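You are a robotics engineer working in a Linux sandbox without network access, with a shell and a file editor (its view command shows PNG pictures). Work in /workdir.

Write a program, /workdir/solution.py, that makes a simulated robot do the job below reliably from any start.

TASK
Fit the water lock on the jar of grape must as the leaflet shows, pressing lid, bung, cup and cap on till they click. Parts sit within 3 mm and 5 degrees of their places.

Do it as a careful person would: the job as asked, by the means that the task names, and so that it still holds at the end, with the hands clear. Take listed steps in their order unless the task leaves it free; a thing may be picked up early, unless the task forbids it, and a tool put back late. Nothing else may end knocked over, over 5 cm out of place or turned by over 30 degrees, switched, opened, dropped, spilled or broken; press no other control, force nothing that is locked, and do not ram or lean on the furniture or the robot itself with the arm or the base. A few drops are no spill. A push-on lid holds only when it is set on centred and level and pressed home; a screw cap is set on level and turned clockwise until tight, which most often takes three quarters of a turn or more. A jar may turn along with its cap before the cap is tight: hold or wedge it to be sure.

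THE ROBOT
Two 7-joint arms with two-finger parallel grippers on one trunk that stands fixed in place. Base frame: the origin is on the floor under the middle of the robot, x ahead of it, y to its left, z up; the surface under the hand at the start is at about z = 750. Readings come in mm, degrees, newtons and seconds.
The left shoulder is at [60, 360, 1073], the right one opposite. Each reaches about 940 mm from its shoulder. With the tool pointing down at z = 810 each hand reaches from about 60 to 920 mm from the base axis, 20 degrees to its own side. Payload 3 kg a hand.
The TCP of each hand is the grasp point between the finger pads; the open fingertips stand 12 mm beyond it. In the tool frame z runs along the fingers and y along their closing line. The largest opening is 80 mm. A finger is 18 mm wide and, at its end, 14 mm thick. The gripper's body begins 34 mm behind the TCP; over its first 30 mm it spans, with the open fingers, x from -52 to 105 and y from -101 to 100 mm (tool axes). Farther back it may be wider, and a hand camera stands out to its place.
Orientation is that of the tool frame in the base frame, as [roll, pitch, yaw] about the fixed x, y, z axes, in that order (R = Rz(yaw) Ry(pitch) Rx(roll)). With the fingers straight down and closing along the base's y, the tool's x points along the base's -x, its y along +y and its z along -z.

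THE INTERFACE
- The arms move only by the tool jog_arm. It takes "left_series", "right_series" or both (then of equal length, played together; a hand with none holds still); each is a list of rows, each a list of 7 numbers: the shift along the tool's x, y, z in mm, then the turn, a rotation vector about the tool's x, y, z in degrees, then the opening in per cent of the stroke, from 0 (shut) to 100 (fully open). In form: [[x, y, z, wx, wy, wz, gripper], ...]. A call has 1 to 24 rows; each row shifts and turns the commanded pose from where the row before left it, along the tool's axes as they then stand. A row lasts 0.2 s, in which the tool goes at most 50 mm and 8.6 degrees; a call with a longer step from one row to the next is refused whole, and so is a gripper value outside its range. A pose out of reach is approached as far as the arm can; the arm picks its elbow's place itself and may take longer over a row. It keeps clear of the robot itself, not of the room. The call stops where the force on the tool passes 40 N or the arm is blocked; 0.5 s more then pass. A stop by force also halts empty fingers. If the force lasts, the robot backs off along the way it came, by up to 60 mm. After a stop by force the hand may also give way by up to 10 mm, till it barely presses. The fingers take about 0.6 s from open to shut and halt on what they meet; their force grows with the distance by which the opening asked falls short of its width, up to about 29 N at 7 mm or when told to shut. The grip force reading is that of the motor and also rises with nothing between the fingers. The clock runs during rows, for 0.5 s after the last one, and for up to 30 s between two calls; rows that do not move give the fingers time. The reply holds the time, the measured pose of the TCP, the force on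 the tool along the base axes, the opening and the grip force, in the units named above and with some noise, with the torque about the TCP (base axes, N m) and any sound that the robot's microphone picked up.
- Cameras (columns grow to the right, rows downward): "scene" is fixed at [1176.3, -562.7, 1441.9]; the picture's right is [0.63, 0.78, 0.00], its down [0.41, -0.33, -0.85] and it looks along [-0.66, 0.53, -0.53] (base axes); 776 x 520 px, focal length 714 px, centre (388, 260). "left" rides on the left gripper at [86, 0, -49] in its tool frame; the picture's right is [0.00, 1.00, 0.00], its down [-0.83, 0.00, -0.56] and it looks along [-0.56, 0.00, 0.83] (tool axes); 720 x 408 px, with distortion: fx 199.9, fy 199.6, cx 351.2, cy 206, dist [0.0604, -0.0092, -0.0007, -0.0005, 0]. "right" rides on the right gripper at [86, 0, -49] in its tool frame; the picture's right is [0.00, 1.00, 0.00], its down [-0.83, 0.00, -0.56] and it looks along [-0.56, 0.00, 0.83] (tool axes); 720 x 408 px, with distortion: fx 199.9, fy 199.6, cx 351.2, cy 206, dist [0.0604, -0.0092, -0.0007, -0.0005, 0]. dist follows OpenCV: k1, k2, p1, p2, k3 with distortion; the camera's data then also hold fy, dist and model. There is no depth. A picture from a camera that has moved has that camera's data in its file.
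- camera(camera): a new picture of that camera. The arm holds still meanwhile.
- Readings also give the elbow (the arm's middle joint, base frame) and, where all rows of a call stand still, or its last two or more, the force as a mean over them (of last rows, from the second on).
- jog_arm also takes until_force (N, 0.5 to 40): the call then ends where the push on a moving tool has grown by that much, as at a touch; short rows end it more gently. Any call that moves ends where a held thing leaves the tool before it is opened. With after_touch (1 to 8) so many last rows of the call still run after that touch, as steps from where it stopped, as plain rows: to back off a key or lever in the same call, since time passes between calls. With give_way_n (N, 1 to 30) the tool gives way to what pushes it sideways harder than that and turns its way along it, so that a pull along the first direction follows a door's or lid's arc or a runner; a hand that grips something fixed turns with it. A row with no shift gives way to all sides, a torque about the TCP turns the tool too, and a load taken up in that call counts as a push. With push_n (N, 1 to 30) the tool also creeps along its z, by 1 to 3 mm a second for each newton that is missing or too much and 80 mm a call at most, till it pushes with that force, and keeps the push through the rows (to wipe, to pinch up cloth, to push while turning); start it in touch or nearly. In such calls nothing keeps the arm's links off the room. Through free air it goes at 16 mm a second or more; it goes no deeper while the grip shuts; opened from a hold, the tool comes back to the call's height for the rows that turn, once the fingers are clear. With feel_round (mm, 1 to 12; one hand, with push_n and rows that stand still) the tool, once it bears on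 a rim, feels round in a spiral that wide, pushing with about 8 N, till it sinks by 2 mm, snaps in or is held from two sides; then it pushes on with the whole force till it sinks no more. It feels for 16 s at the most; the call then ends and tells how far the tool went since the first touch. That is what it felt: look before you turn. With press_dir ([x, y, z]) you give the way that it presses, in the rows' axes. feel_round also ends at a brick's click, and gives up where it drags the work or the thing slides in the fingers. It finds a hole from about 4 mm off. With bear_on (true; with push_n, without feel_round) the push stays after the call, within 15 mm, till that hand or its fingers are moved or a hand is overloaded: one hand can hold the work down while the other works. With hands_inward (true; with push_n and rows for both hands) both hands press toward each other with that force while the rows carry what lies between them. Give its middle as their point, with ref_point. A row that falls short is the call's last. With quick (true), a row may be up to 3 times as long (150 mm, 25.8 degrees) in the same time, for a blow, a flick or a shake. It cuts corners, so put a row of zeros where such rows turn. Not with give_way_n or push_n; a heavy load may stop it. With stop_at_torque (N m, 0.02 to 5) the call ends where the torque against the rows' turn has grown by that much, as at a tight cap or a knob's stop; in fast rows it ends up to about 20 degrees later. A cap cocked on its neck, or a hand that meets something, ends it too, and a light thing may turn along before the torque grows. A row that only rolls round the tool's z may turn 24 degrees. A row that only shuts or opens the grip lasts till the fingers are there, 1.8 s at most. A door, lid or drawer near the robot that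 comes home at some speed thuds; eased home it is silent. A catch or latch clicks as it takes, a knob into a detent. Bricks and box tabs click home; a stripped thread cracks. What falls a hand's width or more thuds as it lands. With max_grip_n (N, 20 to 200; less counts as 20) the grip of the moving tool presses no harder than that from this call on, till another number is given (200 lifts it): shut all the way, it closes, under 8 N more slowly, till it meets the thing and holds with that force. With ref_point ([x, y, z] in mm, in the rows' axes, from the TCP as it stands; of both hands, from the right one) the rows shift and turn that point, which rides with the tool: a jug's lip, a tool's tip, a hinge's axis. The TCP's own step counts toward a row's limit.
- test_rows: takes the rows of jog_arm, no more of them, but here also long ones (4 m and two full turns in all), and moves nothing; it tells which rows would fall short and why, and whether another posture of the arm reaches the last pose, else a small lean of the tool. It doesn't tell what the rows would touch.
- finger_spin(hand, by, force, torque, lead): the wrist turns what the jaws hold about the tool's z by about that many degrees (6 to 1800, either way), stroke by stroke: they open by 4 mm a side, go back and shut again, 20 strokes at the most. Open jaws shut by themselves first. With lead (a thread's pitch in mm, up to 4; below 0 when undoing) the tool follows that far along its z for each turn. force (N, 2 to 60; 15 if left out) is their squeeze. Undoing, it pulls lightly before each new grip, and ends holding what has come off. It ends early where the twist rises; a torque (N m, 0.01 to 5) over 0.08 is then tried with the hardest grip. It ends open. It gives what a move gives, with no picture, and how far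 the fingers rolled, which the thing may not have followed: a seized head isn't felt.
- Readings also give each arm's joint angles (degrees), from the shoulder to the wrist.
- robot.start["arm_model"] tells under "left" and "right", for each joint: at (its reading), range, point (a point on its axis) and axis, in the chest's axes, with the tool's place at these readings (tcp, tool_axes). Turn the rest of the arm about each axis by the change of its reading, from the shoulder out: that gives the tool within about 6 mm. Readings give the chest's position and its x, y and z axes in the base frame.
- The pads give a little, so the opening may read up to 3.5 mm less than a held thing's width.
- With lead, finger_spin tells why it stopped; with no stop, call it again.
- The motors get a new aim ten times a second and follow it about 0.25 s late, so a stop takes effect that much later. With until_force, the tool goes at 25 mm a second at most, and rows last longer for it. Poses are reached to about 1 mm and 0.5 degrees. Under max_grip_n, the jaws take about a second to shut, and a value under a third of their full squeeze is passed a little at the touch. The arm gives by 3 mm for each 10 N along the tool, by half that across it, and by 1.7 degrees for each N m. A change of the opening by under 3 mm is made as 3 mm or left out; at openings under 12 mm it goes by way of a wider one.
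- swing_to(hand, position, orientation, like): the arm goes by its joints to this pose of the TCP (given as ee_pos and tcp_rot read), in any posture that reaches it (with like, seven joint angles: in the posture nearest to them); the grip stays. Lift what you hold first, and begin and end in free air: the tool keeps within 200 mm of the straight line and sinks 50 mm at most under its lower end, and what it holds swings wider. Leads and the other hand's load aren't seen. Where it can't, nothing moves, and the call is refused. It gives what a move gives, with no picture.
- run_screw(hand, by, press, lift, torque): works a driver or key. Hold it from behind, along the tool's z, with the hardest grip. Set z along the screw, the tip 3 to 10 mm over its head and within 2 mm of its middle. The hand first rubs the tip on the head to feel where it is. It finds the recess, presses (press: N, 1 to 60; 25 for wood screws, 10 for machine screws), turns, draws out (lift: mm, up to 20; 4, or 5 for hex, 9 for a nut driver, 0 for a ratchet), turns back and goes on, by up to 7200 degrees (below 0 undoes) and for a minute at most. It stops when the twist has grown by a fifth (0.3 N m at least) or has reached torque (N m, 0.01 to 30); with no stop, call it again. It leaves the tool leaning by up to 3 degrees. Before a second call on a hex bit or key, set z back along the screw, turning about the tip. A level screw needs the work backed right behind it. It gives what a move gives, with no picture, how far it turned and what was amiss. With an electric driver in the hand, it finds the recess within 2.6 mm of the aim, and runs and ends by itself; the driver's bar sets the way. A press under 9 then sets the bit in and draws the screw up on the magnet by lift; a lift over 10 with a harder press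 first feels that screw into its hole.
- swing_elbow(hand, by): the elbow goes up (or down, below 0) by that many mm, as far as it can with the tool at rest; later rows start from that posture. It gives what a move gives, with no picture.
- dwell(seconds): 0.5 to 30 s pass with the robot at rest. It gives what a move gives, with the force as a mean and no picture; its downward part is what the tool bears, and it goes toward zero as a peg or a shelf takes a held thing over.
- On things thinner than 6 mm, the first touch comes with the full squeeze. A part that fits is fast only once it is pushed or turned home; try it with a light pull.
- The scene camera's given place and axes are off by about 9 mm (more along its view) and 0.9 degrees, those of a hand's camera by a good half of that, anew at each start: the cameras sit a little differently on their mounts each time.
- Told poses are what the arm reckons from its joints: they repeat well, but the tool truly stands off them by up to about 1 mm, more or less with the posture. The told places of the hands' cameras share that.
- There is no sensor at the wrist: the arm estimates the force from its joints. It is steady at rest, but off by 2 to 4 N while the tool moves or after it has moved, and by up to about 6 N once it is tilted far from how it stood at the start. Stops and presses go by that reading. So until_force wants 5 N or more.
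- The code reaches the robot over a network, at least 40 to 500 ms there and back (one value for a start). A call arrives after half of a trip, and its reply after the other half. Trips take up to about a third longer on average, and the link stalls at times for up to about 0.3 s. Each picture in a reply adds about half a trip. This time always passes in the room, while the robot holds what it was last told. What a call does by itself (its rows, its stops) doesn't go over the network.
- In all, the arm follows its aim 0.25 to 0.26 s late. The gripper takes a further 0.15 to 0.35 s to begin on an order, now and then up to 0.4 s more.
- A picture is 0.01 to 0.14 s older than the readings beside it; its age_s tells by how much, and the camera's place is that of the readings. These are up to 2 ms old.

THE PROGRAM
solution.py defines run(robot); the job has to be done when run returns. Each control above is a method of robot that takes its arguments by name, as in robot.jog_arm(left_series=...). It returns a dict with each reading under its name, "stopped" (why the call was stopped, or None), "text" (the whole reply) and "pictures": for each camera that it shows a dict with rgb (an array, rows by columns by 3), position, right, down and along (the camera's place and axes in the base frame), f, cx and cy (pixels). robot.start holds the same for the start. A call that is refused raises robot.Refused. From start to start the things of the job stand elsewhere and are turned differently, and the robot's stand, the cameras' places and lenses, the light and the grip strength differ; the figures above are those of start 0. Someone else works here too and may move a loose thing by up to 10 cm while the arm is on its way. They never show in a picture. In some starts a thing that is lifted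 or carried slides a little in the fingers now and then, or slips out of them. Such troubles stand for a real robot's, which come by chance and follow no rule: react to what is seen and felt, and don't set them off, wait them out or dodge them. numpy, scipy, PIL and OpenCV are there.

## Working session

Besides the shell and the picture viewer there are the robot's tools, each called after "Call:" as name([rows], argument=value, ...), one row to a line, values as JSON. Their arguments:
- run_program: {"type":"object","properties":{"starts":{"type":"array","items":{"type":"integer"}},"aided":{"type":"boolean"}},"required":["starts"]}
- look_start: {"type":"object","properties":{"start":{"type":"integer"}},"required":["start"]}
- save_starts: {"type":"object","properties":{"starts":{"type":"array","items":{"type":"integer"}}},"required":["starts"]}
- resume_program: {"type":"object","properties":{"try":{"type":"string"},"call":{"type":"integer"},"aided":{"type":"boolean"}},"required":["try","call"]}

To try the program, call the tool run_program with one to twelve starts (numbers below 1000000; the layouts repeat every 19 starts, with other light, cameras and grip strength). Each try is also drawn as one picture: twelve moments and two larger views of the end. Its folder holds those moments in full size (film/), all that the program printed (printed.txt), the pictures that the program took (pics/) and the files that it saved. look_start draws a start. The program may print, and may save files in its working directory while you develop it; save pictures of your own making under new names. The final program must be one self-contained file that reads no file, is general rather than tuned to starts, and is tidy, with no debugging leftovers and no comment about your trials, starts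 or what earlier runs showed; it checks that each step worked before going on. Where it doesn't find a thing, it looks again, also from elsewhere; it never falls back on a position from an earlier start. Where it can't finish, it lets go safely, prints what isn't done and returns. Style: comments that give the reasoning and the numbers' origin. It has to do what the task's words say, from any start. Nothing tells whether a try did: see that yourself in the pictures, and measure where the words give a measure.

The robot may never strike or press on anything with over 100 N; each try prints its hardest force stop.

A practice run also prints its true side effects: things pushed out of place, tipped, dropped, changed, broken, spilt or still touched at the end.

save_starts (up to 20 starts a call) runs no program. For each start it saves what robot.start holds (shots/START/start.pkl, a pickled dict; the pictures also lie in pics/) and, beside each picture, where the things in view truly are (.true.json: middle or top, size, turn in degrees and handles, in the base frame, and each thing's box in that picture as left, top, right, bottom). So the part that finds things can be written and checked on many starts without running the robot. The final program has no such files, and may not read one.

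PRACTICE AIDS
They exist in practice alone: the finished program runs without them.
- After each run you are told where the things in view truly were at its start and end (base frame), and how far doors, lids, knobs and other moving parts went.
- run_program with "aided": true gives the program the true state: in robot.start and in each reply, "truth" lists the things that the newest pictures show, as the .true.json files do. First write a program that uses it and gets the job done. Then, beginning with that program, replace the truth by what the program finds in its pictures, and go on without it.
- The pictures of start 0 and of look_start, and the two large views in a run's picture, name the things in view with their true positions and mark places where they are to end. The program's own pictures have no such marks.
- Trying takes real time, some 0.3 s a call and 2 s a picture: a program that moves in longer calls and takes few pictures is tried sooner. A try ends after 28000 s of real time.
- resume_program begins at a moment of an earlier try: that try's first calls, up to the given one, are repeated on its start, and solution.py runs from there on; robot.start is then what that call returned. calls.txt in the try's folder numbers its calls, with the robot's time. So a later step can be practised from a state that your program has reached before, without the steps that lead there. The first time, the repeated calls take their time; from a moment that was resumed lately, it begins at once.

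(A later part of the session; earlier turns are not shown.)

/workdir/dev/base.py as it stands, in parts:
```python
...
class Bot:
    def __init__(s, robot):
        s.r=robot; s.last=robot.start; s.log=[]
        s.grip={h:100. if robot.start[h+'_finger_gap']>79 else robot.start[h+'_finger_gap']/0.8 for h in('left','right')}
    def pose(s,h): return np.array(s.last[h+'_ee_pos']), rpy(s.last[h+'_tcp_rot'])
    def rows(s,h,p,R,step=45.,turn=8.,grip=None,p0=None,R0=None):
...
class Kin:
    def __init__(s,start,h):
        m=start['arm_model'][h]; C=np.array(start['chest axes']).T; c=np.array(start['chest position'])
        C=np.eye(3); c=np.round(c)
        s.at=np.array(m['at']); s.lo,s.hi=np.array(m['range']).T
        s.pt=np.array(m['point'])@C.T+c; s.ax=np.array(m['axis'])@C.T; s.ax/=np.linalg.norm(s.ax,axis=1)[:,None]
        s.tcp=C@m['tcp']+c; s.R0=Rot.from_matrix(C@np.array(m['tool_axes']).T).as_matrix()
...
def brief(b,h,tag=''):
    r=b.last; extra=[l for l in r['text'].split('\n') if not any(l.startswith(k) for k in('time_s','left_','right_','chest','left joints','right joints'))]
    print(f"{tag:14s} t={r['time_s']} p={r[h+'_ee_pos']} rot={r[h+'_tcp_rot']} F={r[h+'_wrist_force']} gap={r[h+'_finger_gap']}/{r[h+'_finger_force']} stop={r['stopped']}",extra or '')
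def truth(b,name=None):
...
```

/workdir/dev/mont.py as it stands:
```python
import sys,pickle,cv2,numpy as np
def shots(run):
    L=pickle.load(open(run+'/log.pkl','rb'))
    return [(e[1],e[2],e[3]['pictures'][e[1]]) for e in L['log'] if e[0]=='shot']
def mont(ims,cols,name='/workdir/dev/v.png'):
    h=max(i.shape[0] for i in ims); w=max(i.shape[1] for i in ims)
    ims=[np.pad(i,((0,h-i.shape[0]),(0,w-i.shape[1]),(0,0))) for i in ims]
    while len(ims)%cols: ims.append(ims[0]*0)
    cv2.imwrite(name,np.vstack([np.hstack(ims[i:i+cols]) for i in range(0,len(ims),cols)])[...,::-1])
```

```bash
cd /workdir
cat > dev/p1.py <<'EOF'
"""Fit the water lock on the jar of grape must.

The leaflet's order: lid on the jar, bung into the lid's collar, the cup's stem into the bung,
bell (closed end up) into the cup, cap on the cup.  All but the bell are pressed till they click.

Every part is round, so each is modelled as a few coaxial tubes.  The same models serve to
measure a part (their edges are fitted to the hand cameras' pictures), to tell what hides what,
and to keep the hand and arm clear.  Units are mm, degrees, newtons and pixels; a pose is a
4 x 4 matrix, in the base frame unless said otherwise.
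"""
import itertools

import cv2
import numpy as np
from scipy import ndimage
from scipy.spatial.transform import Rotation

# ------------------------------------------------------------------------------------ geometry

X, Y, Z = np.eye(3)


def unit(v):
    return v / np.maximum(np.linalg.norm(v, axis=-1, keepdims=True), 1e-9)


def pose(rotation=np.eye(3), position=(0, 0, 0)):
    rotation, position = np.asarray(rotation, float), np.asarray(position, float)
    T = np.zeros(np.broadcast_shapes(rotation.shape[:-2], position.shape[:-1]) + (4, 4))
    T[..., :3, :3], T[..., :3, 3], T[..., 3, 3] = rotation, position, 1
    return T


def shift(v):
    return pose(position=v)


def turn(axis, degrees):
    """The pose that turns about an axis through the origin; degrees may be an array."""
    angle = np.radians(np.asarray(degrees, float))[..., None, None]
    K = np.cross(np.eye(3), axis)
    return pose(np.eye(3) + np.sin(angle) * K + (1 - np.cos(angle)) * (K @ K))


def moved(T, v):
    """T shifted by v along the base's axes."""
    return shift(v) @ T


def apply(T, points):
    return points @ np.swapaxes(T[..., :3, :3], -1, -2) + T[..., None, :3, 3]


inv = np.linalg.inv


def angle_between(a, b):
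    return np.degrees(np.arccos(np.clip(np.sum(unit(a) * unit(b), -1), -1, 1)))


def axis_pose(position, axis):
    """A pose whose z is the given axis and whose y is level."""
    z = unit(np.asarray(axis, float))
    y = unit(np.cross(Z, z)) if abs(z[2]) < 0.9999 else unit(np.cross(z, X))
    return pose(np.column_stack([np.cross(y, z), y, z]), position)


def tool_down(yaw, tilt):
    """Fingers down, camera toward the robot at yaw 0; a tilt above 0 lowers the camera's side."""
    return turn(Z, yaw) @ pose(np.diag([-1.0, 1, -1])) @ turn(Y, -np.asarray(tilt, float))


def blend(A, B, count):
    """count poses evenly along the straight way from A (left out) to B."""
    u = np.arange(1, count + 1)[:, None] / count
    w = Rotation.from_matrix(A[:3, :3].T @ B[:3, :3]).as_rotvec()
    return pose(A[:3, :3] @ Rotation.from_rotvec(u * w).as_matrix(),
                A[:3, 3] + u * (B[:3, 3] - A[:3, 3]))


def gap_between(A, B):
    """How far two poses lie apart: (mm, degrees)."""
    return (np.linalg.norm(A[:3, 3] - B[:3, 3]),
            np.degrees(Rotation.from_matrix(A[:3, :3].T @ B[:3, :3]).magnitude()))


EOF
cat > dev/p2.py <<'EOF'
# -------------------------------------------------------------------------------------- things

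TABLE = 750.0                # the task's height of the work surface
BOARD = TABLE + 8            # top of the wine board

# Tubes as (inner radius, outer radius, from, to) up the part's own axis, as the part sits in the
# finished lock.  The sizes were measured in close pictures and with the jaws.
TUBES = {
    "jar": [(0, 56, 0, 128), (0, 50, 128, 142), (0, 41, 142, 165)],
    "lid": [(41.5, 44.5, 0, 10), (13, 44.5, 10, 13), (13, 19, 13, 29)],
    "bung": [(5.5, 12, 0, 14), (5.5, 17, 14, 26)],
    "cup": [(0, 4.7, 0, 26), (0, 21, 26, 29), (19.5, 21, 29, 81)],
    "bell": [(9.5, 11.5, 0, 38), (0, 11.5, 38, 40)],
    "cap": [(21.7, 24, 0, 11), (0, 24, 11, 14)],
    "holder": [(5.5, 19, 0, 28)],
}
# Dark lines as (radius, height): the glass jar's rim and the clear cup's fill line.
LINES = {"jar": [(39.5, 165)], "cup": [(21.2, 54)]}
# Height of each part's foot over the jar's foot when the part is home.
SEAT = {"lid": 155.0, "bung": 170.0, "cup": 171.0, "bell": 200.0, "cap": 241.0}
ORDER = list(SEAT)


class Round:
    """A round thing: coaxial tubes about the z of its pose T."""

    def __init__(self, name, T):
        self.name, self.T = name, T
        self.tubes = np.array(TUBES[name], float)
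        self.radius, self.height = self.tubes[:, 1].max(), self.tubes[:, 3].max()

    @property
    def axis(self):
        return self.T[:3, 2]

    @property
    def middle(self):
        return self.T[:3, 3] + self.axis * self.height / 2

    def at(self, T):
        return Round(self.name, T)

    def distance(self, points):
        """Signed distance from the thing, its hollows counted as filled."""
        p = apply(inv(self.T), points)
        r, h = np.hypot(p[..., 0], p[..., 1]), p[..., 2]
        best = np.inf
        for _, r1, h0, h1 in self.tubes:
            a, b = r - r1, np.maximum(h0 - h, h - h1)
            best = np.minimum(best, np.where((a > 0) & (b > 0), np.hypot(a, b), np.maximum(a, b)))
        return best

    def hides(self, eye, points, grow=0.0):
        """Which of the points the thing, grown by so much, hides from the eye."""
        o = apply(inv(self.T), eye[None])[0]
        d = apply(inv(self.T), points) - o
        a = d[:, 0] ** 2 + d[:, 1] ** 2 + 1e-12
        mid = -(d[:, :2] @ o[:2]) / a
        miss = o[:2] @ o[:2] - a * mid ** 2       # squared distance of the ray from the axis
        dz = np.where(np.abs(d[:, 2]) < 1e-9, 1e-9, d[:, 2])
        hit = np.zeros(len(points), bool)
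        for r0, r1, h0, h1 in self.tubes:
            ta, tb = (h0 - grow - o[2]) / dz, (h1 + grow - o[2]) / dz
            half = np.sqrt(np.maximum((r1 + grow) ** 2 - miss, 0) / a)
            t0 = np.maximum(np.maximum(np.minimum(ta, tb), mid - half), 0)
            t1 = np.minimum(np.minimum(np.maximum(ta, tb), mid + half), 1)
            bore = np.sqrt(np.maximum(max(r0 - grow, 0) ** 2 * (r0 > 0) - miss, 0) / a)
            hit |= (t1 > t0) & ((t0 < mid - bore) | (t1 > mid + bore))
        return hit

    def edges(self, eye, spacing):
        """Points on its rims, outlines and dark lines, their directions, and which are lines."""
        o = apply(inv(self.T), eye[None])[0]
        points, along, dark = [], [], []
        rims = {(r, h) for r0, r1, h0, h1 in self.tubes for r in (r0, r1) for h in (h0, h1) if r}
        # Where two tubes of one radius meet there is no rim.
        for lower, upper in zip(self.tubes, self.tubes[1:]):
            rims -= {(r, lower[3]) for r in lower[:2] if r in upper[:2]}
        walls = self.tubes
        if self.name == "jar":                    # bare glass has no edges to rely on
            rims, walls = set(), []
        rings = [(r, h, False) for r, h in sorted(rims)]
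        for r, h, is_line in rings + [(r, h, True) for r, h in LINES.get(self.name, [])]:
            a = np.linspace(0, 2 * np.pi, max(12, int(2 * np.pi * r / spacing)), endpoint=False)
            points.append(np.column_stack([r * np.cos(a), r * np.sin(a), np.full(len(a), h)]))
            along.append(np.column_stack([-np.sin(a), np.cos(a), 0 * a]))
            dark += [is_line] * len(a)
        for _, r, h0, h1 in walls:
            if np.hypot(o[0], o[1]) > 1.05 * r:
                count = max(1, int((h1 - h0) / spacing))
                h = h0 + (np.arange(count) + 0.5) * (h1 - h0) / count
                for side in (-1, 1):
                    a = np.arctan2(o[1], o[0]) + side * np.arccos(r / np.hypot(o[0], o[1]))
                    points.append(np.outer(h, Z) + [r * np.cos(a), r * np.sin(a), 0])
                    along.append(np.tile(Z, (count, 1)))
                    dark += [False] * count
        return apply(self.T, np.vstack(points)), np.vstack(along) @ self.T[:3, :3].T, np.array(dark)

    def balls(self):
        """Balls (x, y, z, radius) in its own frame that cover it, for carrying it past things."""
        return np.array([[(r - 4) * np.cos(a), (r - 4) * np.sin(a), h, 7]
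                         for _, r, h0, h1 in self.tubes for h in np.arange(h0 + 3, h1 + 1, 10)
                         for a in np.linspace(0, 2 * np.pi, int(r / 2) + 1, endpoint=False)])

    def lowest(self):
        """Height of its lowest point."""
        lean = np.sqrt(max(0.0, 1 - self.axis[2] ** 2))
        return self.T[2, 3] + min(h * self.axis[2] - r * lean
                                  for _, r, h0, h1 in self.tubes for h in (h0, h1))


class Block:
    """A convex thing with flat faces: a section in x and z, drawn out along y."""

    def __init__(self, name, T, section, width):
        self.name, self.T = name, T
        self.section, self.width = np.array(section, float), width
        step = np.roll(self.section, -1, 0) - self.section
        normals = unit(np.column_stack([step[:, 1], 0 * step[:, 0], -step[:, 0]]))
        self.normals = np.vstack([normals, Y, -Y])
        self.offsets = np.r_[np.sum(normals[:, ::2] * self.section, 1), width / 2, width / 2]

    @property
    def middle(self):
        return self.T[:3, 3]

    def distance(self, points):
        return (apply(inv(self.T), points) @ self.normals.T - self.offsets).max(-1)

    def hides(self, eye, points, grow=0.0):
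        start = apply(inv(self.T), eye[None]) @ self.normals.T - self.offsets - grow
        rate = (points - eye) @ self.T[:3, :3] @ self.normals.T + 1e-12
        t = -start / rate
        return (np.where(rate < 0, t, 0).max(1).clip(0) < np.where(rate > 0, t, 1).min(1).clip(None, 1))

    def edges(self, eye, spacing):
        """Points on the outline of its first face (the board's top, the leaflet's page)."""
        (x0, z0), (x1, z1) = self.section[:2]
        w = self.width / 2
        corners = np.array([[x0, -w, z0], [x1, -w, z1], [x1, w, z1], [x0, w, z0]])
        points, along = [], []
        for a, b in zip(corners, np.roll(corners, -1, 0)):
            count = max(4, int(np.linalg.norm(b - a) / (3 * spacing)))
            points.append(a + np.outer((np.arange(count) + 0.5) / count, b - a))
            along.append(np.tile(unit(b - a), (count, 1)))
        points = apply(self.T, np.vstack(points))
        return points, np.vstack(along) @ self.T[:3, :3].T, np.zeros(len(points), bool)


def board_at(T):
    """The wine board: 260 x 420 x 8."""
    return Block("board", T, [(130, 8), (-130, 8), (-130, 0), (130, 0)], 420)


def leaflet_at(T):
    """The leaflet: a leaning A3 page on a stand 193 deep and 265 high; it faces its own +x."""
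    return Block("leaflet", T, [(0, 0), (-134, 265), (-193, 0)], 420)


EOF
cat > dev/p3.py <<'EOF'
# ---------------------------------------------------------------------------- the robot's shape

HANDS = ("left", "right")
SIDE = {"left": 1, "right": -1}
CAMERA_AT = np.array([86.0, 0, -49])            # the hand camera in the tool frame, as given
CAMERA_ALONG = unit(np.array([-0.56, 0, 0.83]))
FINGER_TIP, FINGER_HALF = 12.0, 9.0             # tips beyond the TCP; half a finger's width


def grid_of_balls(xs, ys, zs, radius):
    return [(x, y, z, radius) for x in xs for y in ys for z in zs]


def finger_balls(gap):
    """Balls (x, y, z, radius) in the tool frame that fill both fingers at an opening."""
    one = np.array(grid_of_balls((-7.5, 0, 7.5), (1.5, 7, 12.5), (10.5, 5, -1), 2.0)
                   + grid_of_balls((-3, 3), (8,), (-6,), 7.5)
                   + grid_of_balls((-3, 3), (13,), (-15,), 8.0)
                   + grid_of_balls((-3, 3), (18,), (-26,), 9.0)) + [0, gap / 2, 0, 0]
    return np.vstack([one, one * [1, -1, 1, 1]])


def hand_balls(hand):
    """The same for the gripper's body, camera and last wrist link, with 3 mm to spare."""
    return np.array(
        grid_of_balls((-11, 11), np.linspace(-89, 89, 11), (-47,), 16)           # body, low end
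        + grid_of_balls((-16, 16), np.linspace(-85, 85, 9), (-70, -90, -108), 19)
        + grid_of_balls((-41,), (-7, 7), (-48, -64, -80), 14)                    # box on its back
        + [(90, 0, -56, 25), (70, 0, -72, 14), (55, 0, -83, 14), (40, 0, -94, 14)]    # camera
        + grid_of_balls((0,), (0,), (-128, -160, -190, -220, -250), 51)          # wrist
        + grid_of_balls((-14, 14), (SIDE[hand] * 42, SIDE[hand] * 62), (-128,), 31), float)


class Arm:
    """Kinematics of one arm from robot.start["arm_model"]; every method takes batches."""

    def __init__(self, hand, start):
        model = start["arm_model"][hand]
        chest = pose(np.array(start["chest axes"]).T, start["chest position"])
        self.hand = hand
        self.zero = np.array(model["at"])
        self.low, self.high = np.array(model["range"]).T
        self.points = apply(chest, np.array(model["point"]))
        self.axes = unit(np.array(model["axis"]) @ chest[:3, :3].T)
        self.tool = chest @ pose(Rotation.from_matrix(np.array(model["tool_axes"]).T).as_matrix(),
                                 model["tcp"])
        self.shoulder = self.points[0]

    def forward(self, q):
        """Tool poses, and a point and the axis of each joint."""
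        T, points, axes = np.tile(np.eye(4), (len(q), 1, 1)), [], []
        for j, (point, axis) in enumerate(zip(self.points, self.axes)):
            points.append(T[:, :3, :3] @ point + T[:, :3, 3])
            axes.append(T[:, :3, :3] @ axis)
            T = T @ shift(point) @ turn(axis, q[:, j] - self.zero[j]) @ shift(-point)
        return T @ self.tool, np.stack(points, 1), np.stack(axes, 1)

    def jacobian(self, q):
        """Tool poses and Jacobians; 300 mm count as much as one radian."""
        T, points, axes = self.forward(q)
        sweep = np.cross(axes, T[:, None, :3, 3] - points) / 300
        return T, np.concatenate([sweep, axes], 2).transpose(0, 2, 1)

    def solve(self, goals, q, steps=12, centre=0.0):
        """Joint angles for the goals by least joint motion from q, as the arm itself goes;
        centre also draws the joints away from their ends.  Gives them and which goals are met."""
        q = np.array(np.broadcast_to(q, (len(goals), 7)), float)
        middle, half = (self.low + self.high) / 2, (self.high - self.low) / 2
        for step in range(steps + 1):
            T, J = self.jacobian(q)
            twist = Rotation.from_matrix(goals[:, :3, :3] @ T[:, :3, :3].transpose(0, 2, 1))
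            error = np.hstack([(goals - T)[:, :3, 3] / 300, twist.as_rotvec()])
            if step == steps:
                return q, np.linalg.norm(error, axis=1) < 0.002
            pull = -centre * (step < steps - 5) * ((q - middle) / half) ** 5
            rest = error[..., None] - J @ pull[..., None]
            Jt = J.transpose(0, 2, 1)
            dq = pull + (Jt @ np.linalg.solve(J @ Jt + 1e-3 * np.eye(6), rest))[..., 0]
            dq *= np.minimum(1, 0.4 / np.abs(dq).max(1).clip(1e-9))[:, None]
            q = np.clip(q + np.degrees(dq), self.low + 4, self.high - 4)

    def seeds(self, goals, swivel):
        """Elbow-up postures that point at the goals, with the last joint turned to suit."""
        wrist = goals[:, :3, 3] - 200 * goals[:, :3, 2] - self.shoulder
        bearing = -SIDE[self.hand] * np.degrees(np.arctan2(wrist[:, 1], wrist[:, 0]))
        q = np.tile([0, 15.0, swivel, 100, 0, 65, 0], (len(goals), 1))
        q[:, 0] = bearing - swivel
        T, _, axes = self.forward(q)
        have, want, axis = T[:, :3, 1], goals[:, :3, 1], axes[:, 6]
        roll = np.degrees(np.arctan2(np.sum(np.cross(have, want) * axis, 1), np.sum(have * want, 1)))
        middle = (self.low[6] + self.high[6]) / 2
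        q[:, 6] = (roll - middle + 180) % 360 - 180 + middle
        return np.clip(q, self.low + 4, self.high - 4)

    def strain(self, q):
        """A cost that is 0 for an easy posture and grows near joint ends and singular postures."""
        room = np.minimum(q - self.low, self.high - q).min(1)
        weakest = np.linalg.svd(self.jacobian(q)[1], compute_uv=False)[:, -1]
        return 3 * np.clip(1 - room / 25, 0, 1) ** 2 + 8 * np.clip(1 - weakest / 0.3, 0, 1) ** 2

    def balls(self, q):
        """Tool poses, and balls that cover the links from the wrist to the shoulder."""
        T, points, axes = self.forward(q)
        shoulder, elbow, wrist = points[:, 0], points[:, 3], points[:, 4]
        fore = axes[:, 4] * np.sign(np.sum(axes[:, 4] * (wrist - elbow), 1))[:, None]
        # The forearm bulges 130 mm to the inner side at the wrist, along the wrist's hinge.
        inner = axes[:, 5] * -SIDE[self.hand] * np.sign(self.axes[5, 1])
        balls = [(wrist + inner * side - fore * back, radius) for side, back, radius in (
            (0, 0, 62), (45, 0, 58), (80, 0, 56), (80, 50, 54), (65, 100, 54), (45, 150, 58),
            (15, 200, 66), (0, 260, 66), (0, 320, 68), (0, 384, 72))]
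        balls += [((wrist + T[:, :3, 3] - 207 * T[:, :3, 2]) / 2, 58)]
        balls += [(elbow + axes[:, 3] * side, 70) for side in (-50, 50)]
        balls += [(shoulder + u * (points[:, 2] - shoulder), 85) for u in (0, 0.33, 0.67, 1)]
        return T, np.stack([c for c, _ in balls], 1), np.array([r for _, r in balls], float)


def clearance(centres, radii, things):
    """Least distance of each batch of balls from the table and the things."""
    distance = centres[..., 2] - TABLE
    for thing in things:
        distance = np.minimum(distance, thing.distance(centres))
    return (distance - radii).min(-1)


EOF
cat > dev/t_overlay.py <<'EOF'
import sys,pickle,json; sys.path.insert(0,'/workdir/dev')
exec(open('/workdir/dev/p1.py').read()+open('/workdir/dev/p2.py').read()+open('/workdir/dev/p3.py').read())
from mont import mont
ims=[]
for n in (13,18,9,1):
    s=pickle.load(open(f'/workdir/shots/{n}/start.pkl','rb')); p=s['pictures']['scene']; im=p['rgb'].copy()
    def pr(P):
        d=P-p['position']; z=d@p['along']; return np.stack([p['cx']+p['f']*(d@p['right'])/z,p['cy']+p['f']*(d@p['down'])/z],-1),z
    mask=np.zeros(im.shape[:2],np.uint8)
    for h in HANDS:
        a=Arm(h,s); T,c,r=a.balls(np.array([s[h+'_joint angles']]))
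        B=np.vstack([hand_balls(h),finger_balls(80)])
        c=np.vstack([c[0],apply(T[0],B[:,:3])]); r=np.r_[r,B[:,3]]
        u,z=pr(c); mask*=0
        for ui,zi,ri in zip(u,z,r):
            if zi>100: cv2.circle(mask,tuple(map(int,ui)),int(round(ri*p['f']/zi)),1,-1)
        cv2.drawContours(im,cv2.findContours(mask,cv2.RETR_LIST,cv2.CHAIN_APPROX_NONE)[0],-1,(255,0,0) if h=='left' else (0,255,0),1)
    for t in json.load(open(f'/workdir/shots/{n}/pics/000_scene.true.json'))['things']:
        if 'leaflet' in t['name']:
            L=leaflet_at(shift([*t['centre'][:2],750])@turn(Z,t['yaw']-90)@shift([96.5,0,0]))
            for ui in pr(L.edges(p['position'],2)[0])[0]: cv2.circle(im,tuple(map(int,ui)),1,(255,255,0),-1)
    ims.append(im)
mont(ims,2)
EOF
python3 dev/t_overlay.py
```

```text
(no output)
```

View /workdir/dev/v.png

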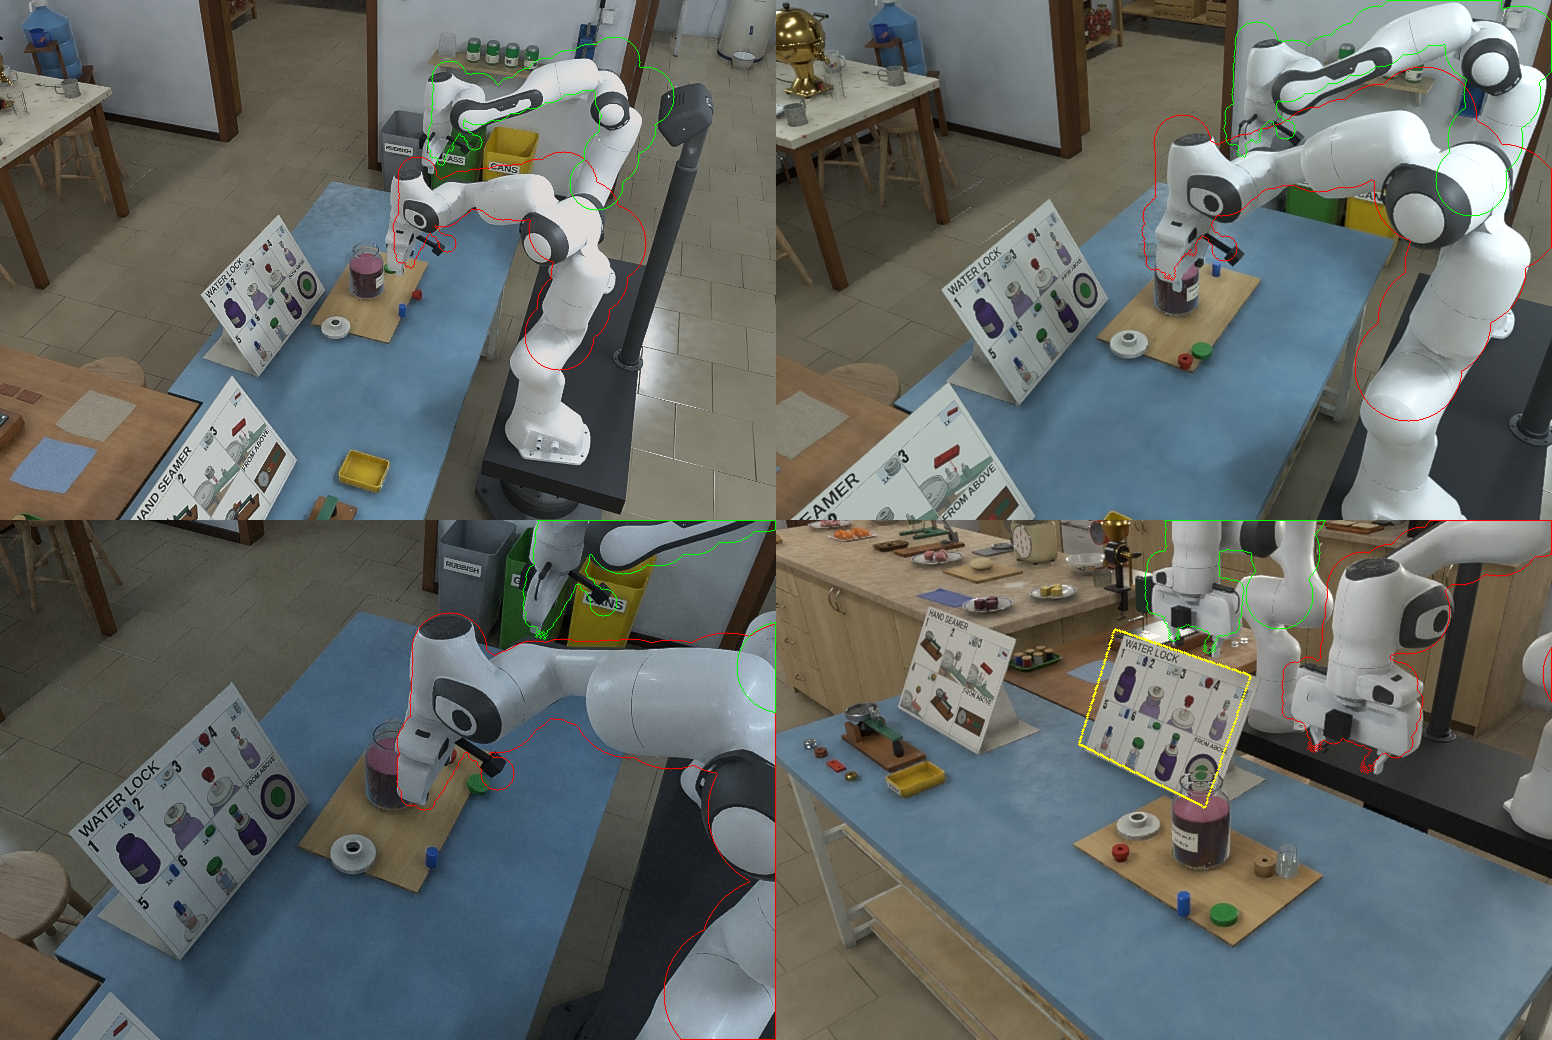

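```bash
cd /workdir; cat > dev/p4.py <<'EOF'
# -------------------------------------------------------------------------------------- motion


class Trouble(Exception):
    """A step did not go as planned; the text says what was seen or felt."""


class Balls:
    """An obstacle made of balls: the arm that is not at work."""
    name = "other arm"

    def __init__(self, centres, radii):
        self.centres, self.radii = centres, radii

    def distance(self, points):
        squares = (np.sum(points ** 2, -1)[..., None] - 2 * points @ self.centres.T
                   + np.sum(self.centres ** 2, -1))
        return (np.sqrt(squares.clip(0)) - self.radii).min(-1)


class Driver:
    """Moves the arms and keeps the newest readings."""
    OPEN = 80.0
    # Elbow up and the hand high beside its own shoulder, out of the other arm's way.
    PARKED = np.array([-14.0, -18, 0, 122, 0, 76, -14])

    def __init__(self, robot):
        self.robot, self.now = robot, robot.start
        self.arms = {hand: Arm(hand, robot.start) for hand in HANDS}
        self.asked = {hand: min(self.gap(hand), self.OPEN) for hand in HANDS}
        self.load = dict.fromkeys(HANDS)         # the held part, posed in the tool frame
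        self.heard = ""

    # -- readings
    def tool(self, hand):
        rotation = Rotation.from_euler("xyz", self.now[hand + "_tcp_rot"], degrees=True)
        return pose(rotation.as_matrix(), self.now[hand + "_ee_pos"])

    def joints(self, hand):
        return np.array(self.now[hand + "_joint angles"])

    def gap(self, hand):
        return self.now[hand + "_finger_gap"]

    def force(self, hand):
        return np.array(self.now[hand + "_wrist_force"])

    def note(self, reply):
        self.now = reply
        self.heard += "".join(line for line in reply["text"].splitlines() if line.startswith("heard"))
        return reply["stopped"]

    # -- what is free
    def idle_arm(self, hand, parked=False):
        other = HANDS[1 - HANDS.index(hand)]
        q = self.PARKED if parked else self.joints(other)
        T, centres, radii = self.arms[other].balls(q[None])
        gripper = np.array([(0, y, z, 55) for y in (-60, 0, 60) for z in (-20, -80, -140)]
                           + [(85, 0, -60, 40), (0, 0, -200, 55), (0, 0, -250, 55)], float)
        return Balls(np.vstack([centres[0], apply(T[0], gripper[:, :3])]),
                     np.r_[radii, gripper[:, 3]] + 15)

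    @staticmethod
    def hand_room(hand, tools, things, gap, load=None):
        """Clearance of the hand, and of what it holds, at these tool poses."""
        balls = [hand_balls(hand), finger_balls(gap)]
        if load is not None:
            balls.append(load.balls())
            balls[-1][:, :3] = apply(load.T, balls[-1][:, :3])
        balls = np.vstack(balls)
        return clearance(apply(tools, balls[:, :3]), balls[:, 3], things)

    def link_room(self, hand, q, things):
        """Clearance of the arm's links, less 8 mm as the arm picks its own elbow place."""
        _, centres, radii = self.arms[hand].balls(q)
        return clearance(centres, radii + 8, things)

    def postures(self, hand, goals, things):
        """The easiest clear posture for each tool pose, and its cost (inf where there is none)."""
        arm = self.arms[hand]
        swivels = (0, -45, 45)
        seeds = np.vstack([arm.seeds(goals, swivel) for swivel in swivels])
        q, met = arm.solve(np.tile(goals, (len(swivels), 1, 1)), seeds, 30, 0.15)
        cost = self.posture_cost(hand, q, met, things) + 0.3 * np.abs(q[:, 2]) / 45
        q, cost = q.reshape(len(swivels), -1, 7), cost.reshape(len(swivels), -1)
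        best, each = cost.argmin(0), np.arange(len(goals))
        return q[best, each], cost[best, each]

    def posture_cost(self, hand, q, met, things):
        room = self.link_room(hand, q, things + [self.idle_arm(hand, parked=True)])
        cost = self.arms[hand].strain(q) + np.clip(1 - room / 25, 0, 1)
        # Under 40 degrees of bend the elbow is near its stretched, singular posture.
        return np.where(met & (room > 0) & (q[:, 3] > 40), cost, np.inf)

    def follow(self, hand, q, waypoints, things):
        """Postures after straight moves through batches of tool poses, and the worst cost."""
        worst = np.zeros(len(q))
        for goals in waypoints:
            q, met = self.arms[hand].solve(goals, q, 8)
            worst = np.maximum(worst, self.posture_cost(hand, q, met, things))
        return q, worst

    # -- moves
    def jog(self, hand, rows, **options):
        for first in range(0, len(rows), 24):
            series = {hand + "_series": [[float(v) for v in row] for row in rows[first:first + 24]]}
            stopped = self.note(self.robot.jog_arm(**series, **options))
            if stopped:
                return stopped
        return None

    def still(self, hand, count):
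        return [[0, 0, 0, 0, 0, 0, self.asked[hand] / self.OPEN * 100]] * count

    def line(self, hand, goal, step=25.0, **options):
        """Go straight to a tool pose in rows of so many mm; gives why it stopped, if it did."""
        here = self.tool(hand)
        mm, degrees = gap_between(here, goal)
        way = np.concatenate([here[None], blend(here, goal, int(max(mm / step, degrees / 5)) + 1)])
        steps = inv(way[:-1]) @ way[1:]
        turns = Rotation.from_matrix(steps[:, :3, :3]).as_rotvec(degrees=True)
        opening = self.still(hand, 1)[0][6]
        return self.jog(hand, [[*s[:3, 3], *w, opening] for s, w in zip(steps, turns)], **options)

    def settle(self, hand, goal, within=0.35):
        """Go to a tool pose in free air and work off what the joints' friction leaves over."""
        for _ in range(4):
            mm, degrees = gap_between(self.tool(hand), goal)
            if mm < within and degrees < 0.4:
                return
            if self.line(hand, goal):
                break
        if gap_between(self.tool(hand), goal)[0] > 2.5:
            raise Trouble(f"the {hand} hand did not reach its pose")

    def jaws(self, hand, gap):
        self.asked[hand] = min(gap, self.OPEN)
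        self.jog(hand, self.still(hand, 1))
        self.jog(hand, self.still(hand, 1))      # the pads spring back, and the reading with them

    def way_room(self, hand, corners, things):
        """Clearances along a way that runs straight in the joints from corner to corner."""
        q = np.vstack([np.linspace(a, b, int(np.abs(b - a).max() / 1.5) + 2)
                       for a, b in zip(corners, corners[1:])])
        things = things + [self.idle_arm(hand)]
        tools = self.arms[hand].forward(q)[0]
        return np.minimum(self.link_room(hand, q, things),
                          self.hand_room(hand, tools, things, self.gap(hand), self.load[hand]))

    def find_way(self, hand, goal, things):
        """Corners of a clear way to a posture: straight, else over raised or random ones."""
        arm, here = self.arms[hand], self.joints(hand)
        random = np.random.default_rng(0)

        def raised(q, by):
            T = arm.forward(q[None])[0][0]
            inward = unit((arm.shoulder - T[:3, 3]) * [1, 1, 0])
            return arm.solve(moved(T, by * (Z + 0.2 * inward))[None], q)[0][0]

        def ways():
            yield []
            for a, b in ((0, 60), (60, 0), (130, 0), (0, 130), (130, 60), (60, 130), (220, 60),
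                         (60, 220), (250, 250)):
                yield [raised(q, by) for q, by in ((here, a), (goal, b)) if by]
            for _ in range(60):
                a, b = (raised(q, random.uniform(0, 250)) for q in (here, goal))
                middle = (a + b) / 2 + random.normal(0, 15, 7) - [0, 15, 0, 0, 0, 0, 0]
                yield [a, np.clip(middle, arm.low + 10, arm.high - 10), b]

        best, best_score = None, -np.inf
        for between in ways():
            corners = [here] + between + [goal]
            room = self.way_room(hand, corners, things)
            # Wanted: 25 mm all the way, but no more than the ends have close to the ends.
            ramp = 2.0 * np.arange(len(room)) - 2
            wanted = np.minimum(25, np.minimum(room[0] + ramp, room[-1] + ramp[::-1]))
            score = (room - wanted).min()
            if score >= 0:
                return corners
            if score > best_score and room.min() >= min(6, room[0] - 1, room[-1] - 1):
                best, best_score = corners, score
        if best is None:
            raise Trouble(f"the {hand} arm has no clear way")
        return best

    def travel(self, hand, goal, things):
        """Swing the arm to a posture through free air."""
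        corners = self.find_way(hand, goal, things)
        for a, b in zip(corners, corners[1:]):
            # Short legs keep each swing close to the way that was checked.
            legs = int((np.abs(b - a) / [35, 35, 45, 35, 60, 45, 100]).max()) + 1
            for q in np.linspace(a, b, legs + 1)[1:]:
                T = self.arms[hand].forward(q[None])[0][0]
                angles = Rotation.from_matrix(T[:3, :3]).as_euler("xyz", degrees=True)
                try:
                    stopped = self.note(self.robot.swing_to(
                        hand=hand, position=T[:3, 3].tolist(), orientation=angles.tolist(),
                        like=q.tolist()))
                except self.robot.Refused as refusal:
                    raise Trouble(f"a swing of the {hand} arm was refused: {refusal}") from None
                if stopped:
                    raise Trouble(f"a swing of the {hand} arm stopped: {stopped}")

    def park(self, hand, things):
        if np.abs(self.joints(hand) - self.PARKED).max() > 6:
            self.travel(hand, self.PARKED, things)

    def bring(self, hand, goal, things):
        """Park the other arm, then swing this one to a posture."""
        self.park(HANDS[1 - HANDS.index(hand)], things)
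        self.travel(hand, goal, things)


EOF
cat > dev/rec.py <<'EOF'
"""dev only: records what a run saw"""
import pickle, cv2, numpy as np
class Rec:
    def __init__(s, robot): s._r=robot; s.start=robot.start; s.Refused=robot.Refused; s.log=[]; s.tag=''
    def __getattr__(s, name):
        f=getattr(s._r,name)
        def call(**kw):
            r=f(**kw); d=dict(r)
            d['pictures']={c:{**p,'rgb':cv2.imencode('.png',p['rgb'])[1]} for c,p in r.get('pictures',{}).items()}
            s.log.append((name,kw,s.tag,d)); return r
        return call
    def save(s,name='rec.pkl'): pickle.dump(dict(start=dict(s.start),log=s.log),open(name,'wb'))
def load(run):
    """-> start, list of (camera, picture, readings, tag, truth)"""
    L=pickle.load(open(run+'/rec.pkl','rb')); now=L['start']; out=[]
    for name,kw,tag,d in L['log']:
        if 'left_ee_pos' in d: now=d
        for c,p in d['pictures'].items():
            out.append((c,{**p,'rgb':cv2.imdecode(p['rgb'],1)},now,tag,d.get('truth')))
    return L['start'],out
EOF
cat > dev/x_survey.py <<'EOF'
import sys; sys.path.insert(0,'/workdir/dev')
from rec import Rec
import time
def viewpoint(d, hand, eye, target, yaw, things):
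    yaws, tilts = (a.ravel() for a in np.meshgrid(yaw + np.arange(-180, 180, 20), np.arange(-50, 41, 10)))
    tools = tool_down(yaws, tilts)
    tools[:, :3, 3] = eye - tools[:, :3, :3] @ CAMERA_AT
    sight = unit(target - eye) @ tools[:, :3, :3]
    off = angle_between(sight, unit(CAMERA_ALONG + [0.15, 0, 0.1]))
    ok = (off < 25) & (d.hand_room(hand, tools, things, 80) > 10)
    if not ok.any(): return None, np.inf
    q, cost = d.postures(hand, tools[ok], things)
    cost += (off[ok] / 20) ** 2 + np.abs(yaws[ok] - yaw) / 40
    return q[cost.argmin()], cost.min()
def run(robot):
    robot=Rec(robot)
    d=Driver(robot)
    T={t['name']:np.array(t['centre']) for t in robot.start['truth']}
    jar=T['jar of grape must']*[1,1,0]
    roof=[Block('roof',shift([700,0,TABLE]),[(500,275),(-500,275),(-500,0),(500,0)],2400)]
    for hand in HANDS:
        s=SIDE[hand]
        for eye,yaw in (((-150,s*100,1140),0),((-10,s*240,1130),-s*80),((120,s*70,1140),-s*160)):
            t0=time.time()
            for back in (0,50,100,150):
                q,c=viewpoint(d,hand,jar+eye-[back,0,0],jar+[0,s*60,TABLE],yaw,roof)
                if c<6: break
            t1=time.time()
            d.bring(hand,q,roof); d.jog(hand,d.still(hand,1))
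            print(hand,back,round(c,2),np.round(q),np.round(d.joints(hand)-q,1),round(t1-t0,2),round(time.time()-t1,2),d.now['time_s'])
            robot.camera(camera=hand)
    d.park('right',roof)
    robot.camera(camera='scene')
    robot.save()
EOF
cat dev/p1.py dev/p2.py dev/p3.py dev/p4.py dev/x_survey.py > solution.py
```

```text
(no output)
```

Call:
run_program(starts=[19,30], aided=true)

```text
start 19: the program ran to its end; ended at 36 s after 25 calls; force stops 0; side effects: none; picture: runs/007_start19/film.png
truly, at the start (base frame, mm): water lock bell middle [674.0, -134.0, 778.0], turned -10.0 degrees; collared lid middle [574.0, -192.0, 771.0], turned -3.0 degrees; rubber bung middle [609.0, -74.0, 771.0], turned -29.0 degrees; water lock cup middle [483.0, 224.0, 779.0], turned 99.0 degrees; vented cap middle [678.0, 237.0, 765.0], turned -122.0 degrees; jar of grape must middle [570.0, 25.0, 840.0], turned 90.0 degrees; water lock leaflet middle [327.0, -226.0, 883.0], turned 95.0 degrees; wine board middle [590.0, 25.0, 768.0], turned 90.0 degrees
truly, at the end (base frame, mm): water lock bell middle [674.0, -134.0, 778.0], turned -10.0 degrees; collared lid middle [574.0, -192.0, 771.0], turned -3.0 degrees; rubber bung middle [609.0, -74.0, 771.0], turned -29.0 degrees; water lock cup middle [483.0, 224.0, 779.0], turned 99.0 degrees; vented cap middle [678.0, 237.0, 765.0], turned -122.0 degrees
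left 0 0.09 [ 28.  -8.   0. 125.   0.  63.  28.] [-0.7  0.   0.6  0.1 -0.  -0.2  0.2] 0.04 1.82 5.0
left 0 0.03 [ 19.  -1.  -0. 118.  -0.  63. -61.] [ 5.7  0.  -5.7 -0.   0.  -0.   0.3] 0.03 1.54 9.2
left 0 0.08 [  31.   10.   -1.  106.   -9.   57. -126.] [-3.3  0.1  3.4 -0.2 -0.6  0.3  0.2] 0.05 1.49 12.9
right 0 0.09 [ 32.  -4.   0. 120.   0.  64.  33.] [-1.1 -0.1  1.   0.1  0.1 -0.   0. ] 0.04 3.74 23.2
right 0 0.03 [ 24.   2.   0. 114.  -0.  64. -56.] [ 2.7  0.  -2.7 -0.1  0.2  0.2 -0.1] 0.03 1.38 27.4
right 0 0.08 [  35.   15.   -1.   99.   -9.   60. -123.] [-0.1 -0.   0.   0.   0.  -0.1  0.1] 0.05 1.65 31.2

start 30: the program ran to its end; ended at 52 s after 30 calls; force stops 0; side effects: none; picture: runs/007_start30/film.png
truly, at the start (base frame, mm): water lock bell middle [735.0, 68.0, 778.0], turned -177.0 degrees; collared lid middle [731.0, 158.0, 772.0], turned 177.0 degrees; rubber bung middle [648.0, 56.0, 771.0], turned -78.0 degrees; water lock cup middle [774.0, -190.0, 779.0], turned 45.0 degrees; vented cap middle [647.0, -116.0, 765.0], turned 12.0 degrees; jar of grape must middle [780.0, -25.0, 840.0], turned -90.0 degrees
truly, at the end (base frame, mm): water lock bell middle [735.0, 68.0, 778.0], turned -177.0 degrees; collared lid middle [731.0, 158.0, 772.0], turned 177.0 degrees; rubber bung middle [648.0, 56.0, 771.0], turned -78.0 degrees; water lock cup middle [774.0, -190.0, 779.0], turned 45.0 degrees; vented cap middle [647.0, -116.0, 765.0], turned 12.0 degrees
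left 0 0.17 [24. 31. -0. 71.  0. 78. 23.] [-0.3 -0.4  0.4  0.6 -0.2 -0.3  0. ] 0.04 2.94 7.9
left 0 0.9 [ 18.  36.   0.  65.  -0.  79. -82.] [-1.  -0.   1.6 -0.1 -0.9  0.1  0.5] 0.03 2.63 15.0
left 0 2.27 [  24.   47.   -1.   61.  -15.   46. -148.] [-1.8 -0.   2.9  0.1 -2.6  0.1  1.1] 0.04 2.23 20.8
right 0 0.1 [20. 27. -0. 78.  0. 75. 20.] [-0.2  0.   0.3  0.  -0.1 -0.  -0. ] 0.03 3.89 32.2
right 0 0.65 [ 14.  32.   0.  72.  -0.  77. -86.] [-0.9  0.   1.3 -0.1 -0.8  0.2  0.4] 0.03 2.33 38.5
right 0 1.5 [  18.   44.    3.   60.  -10.   57. -156.] [ 0.6 -0.  -1.  -0.1  1.   0.2 -0.3] 0.04 2.31 44.2
```

```bash
cd /workdir; sed -i '/print(hand,back/d' dev/x_survey.py; cat dev/p1.py dev/p2.py dev/p3.py dev/p4.py dev/x_survey.py > solution.py
```

```text
(no output)
```

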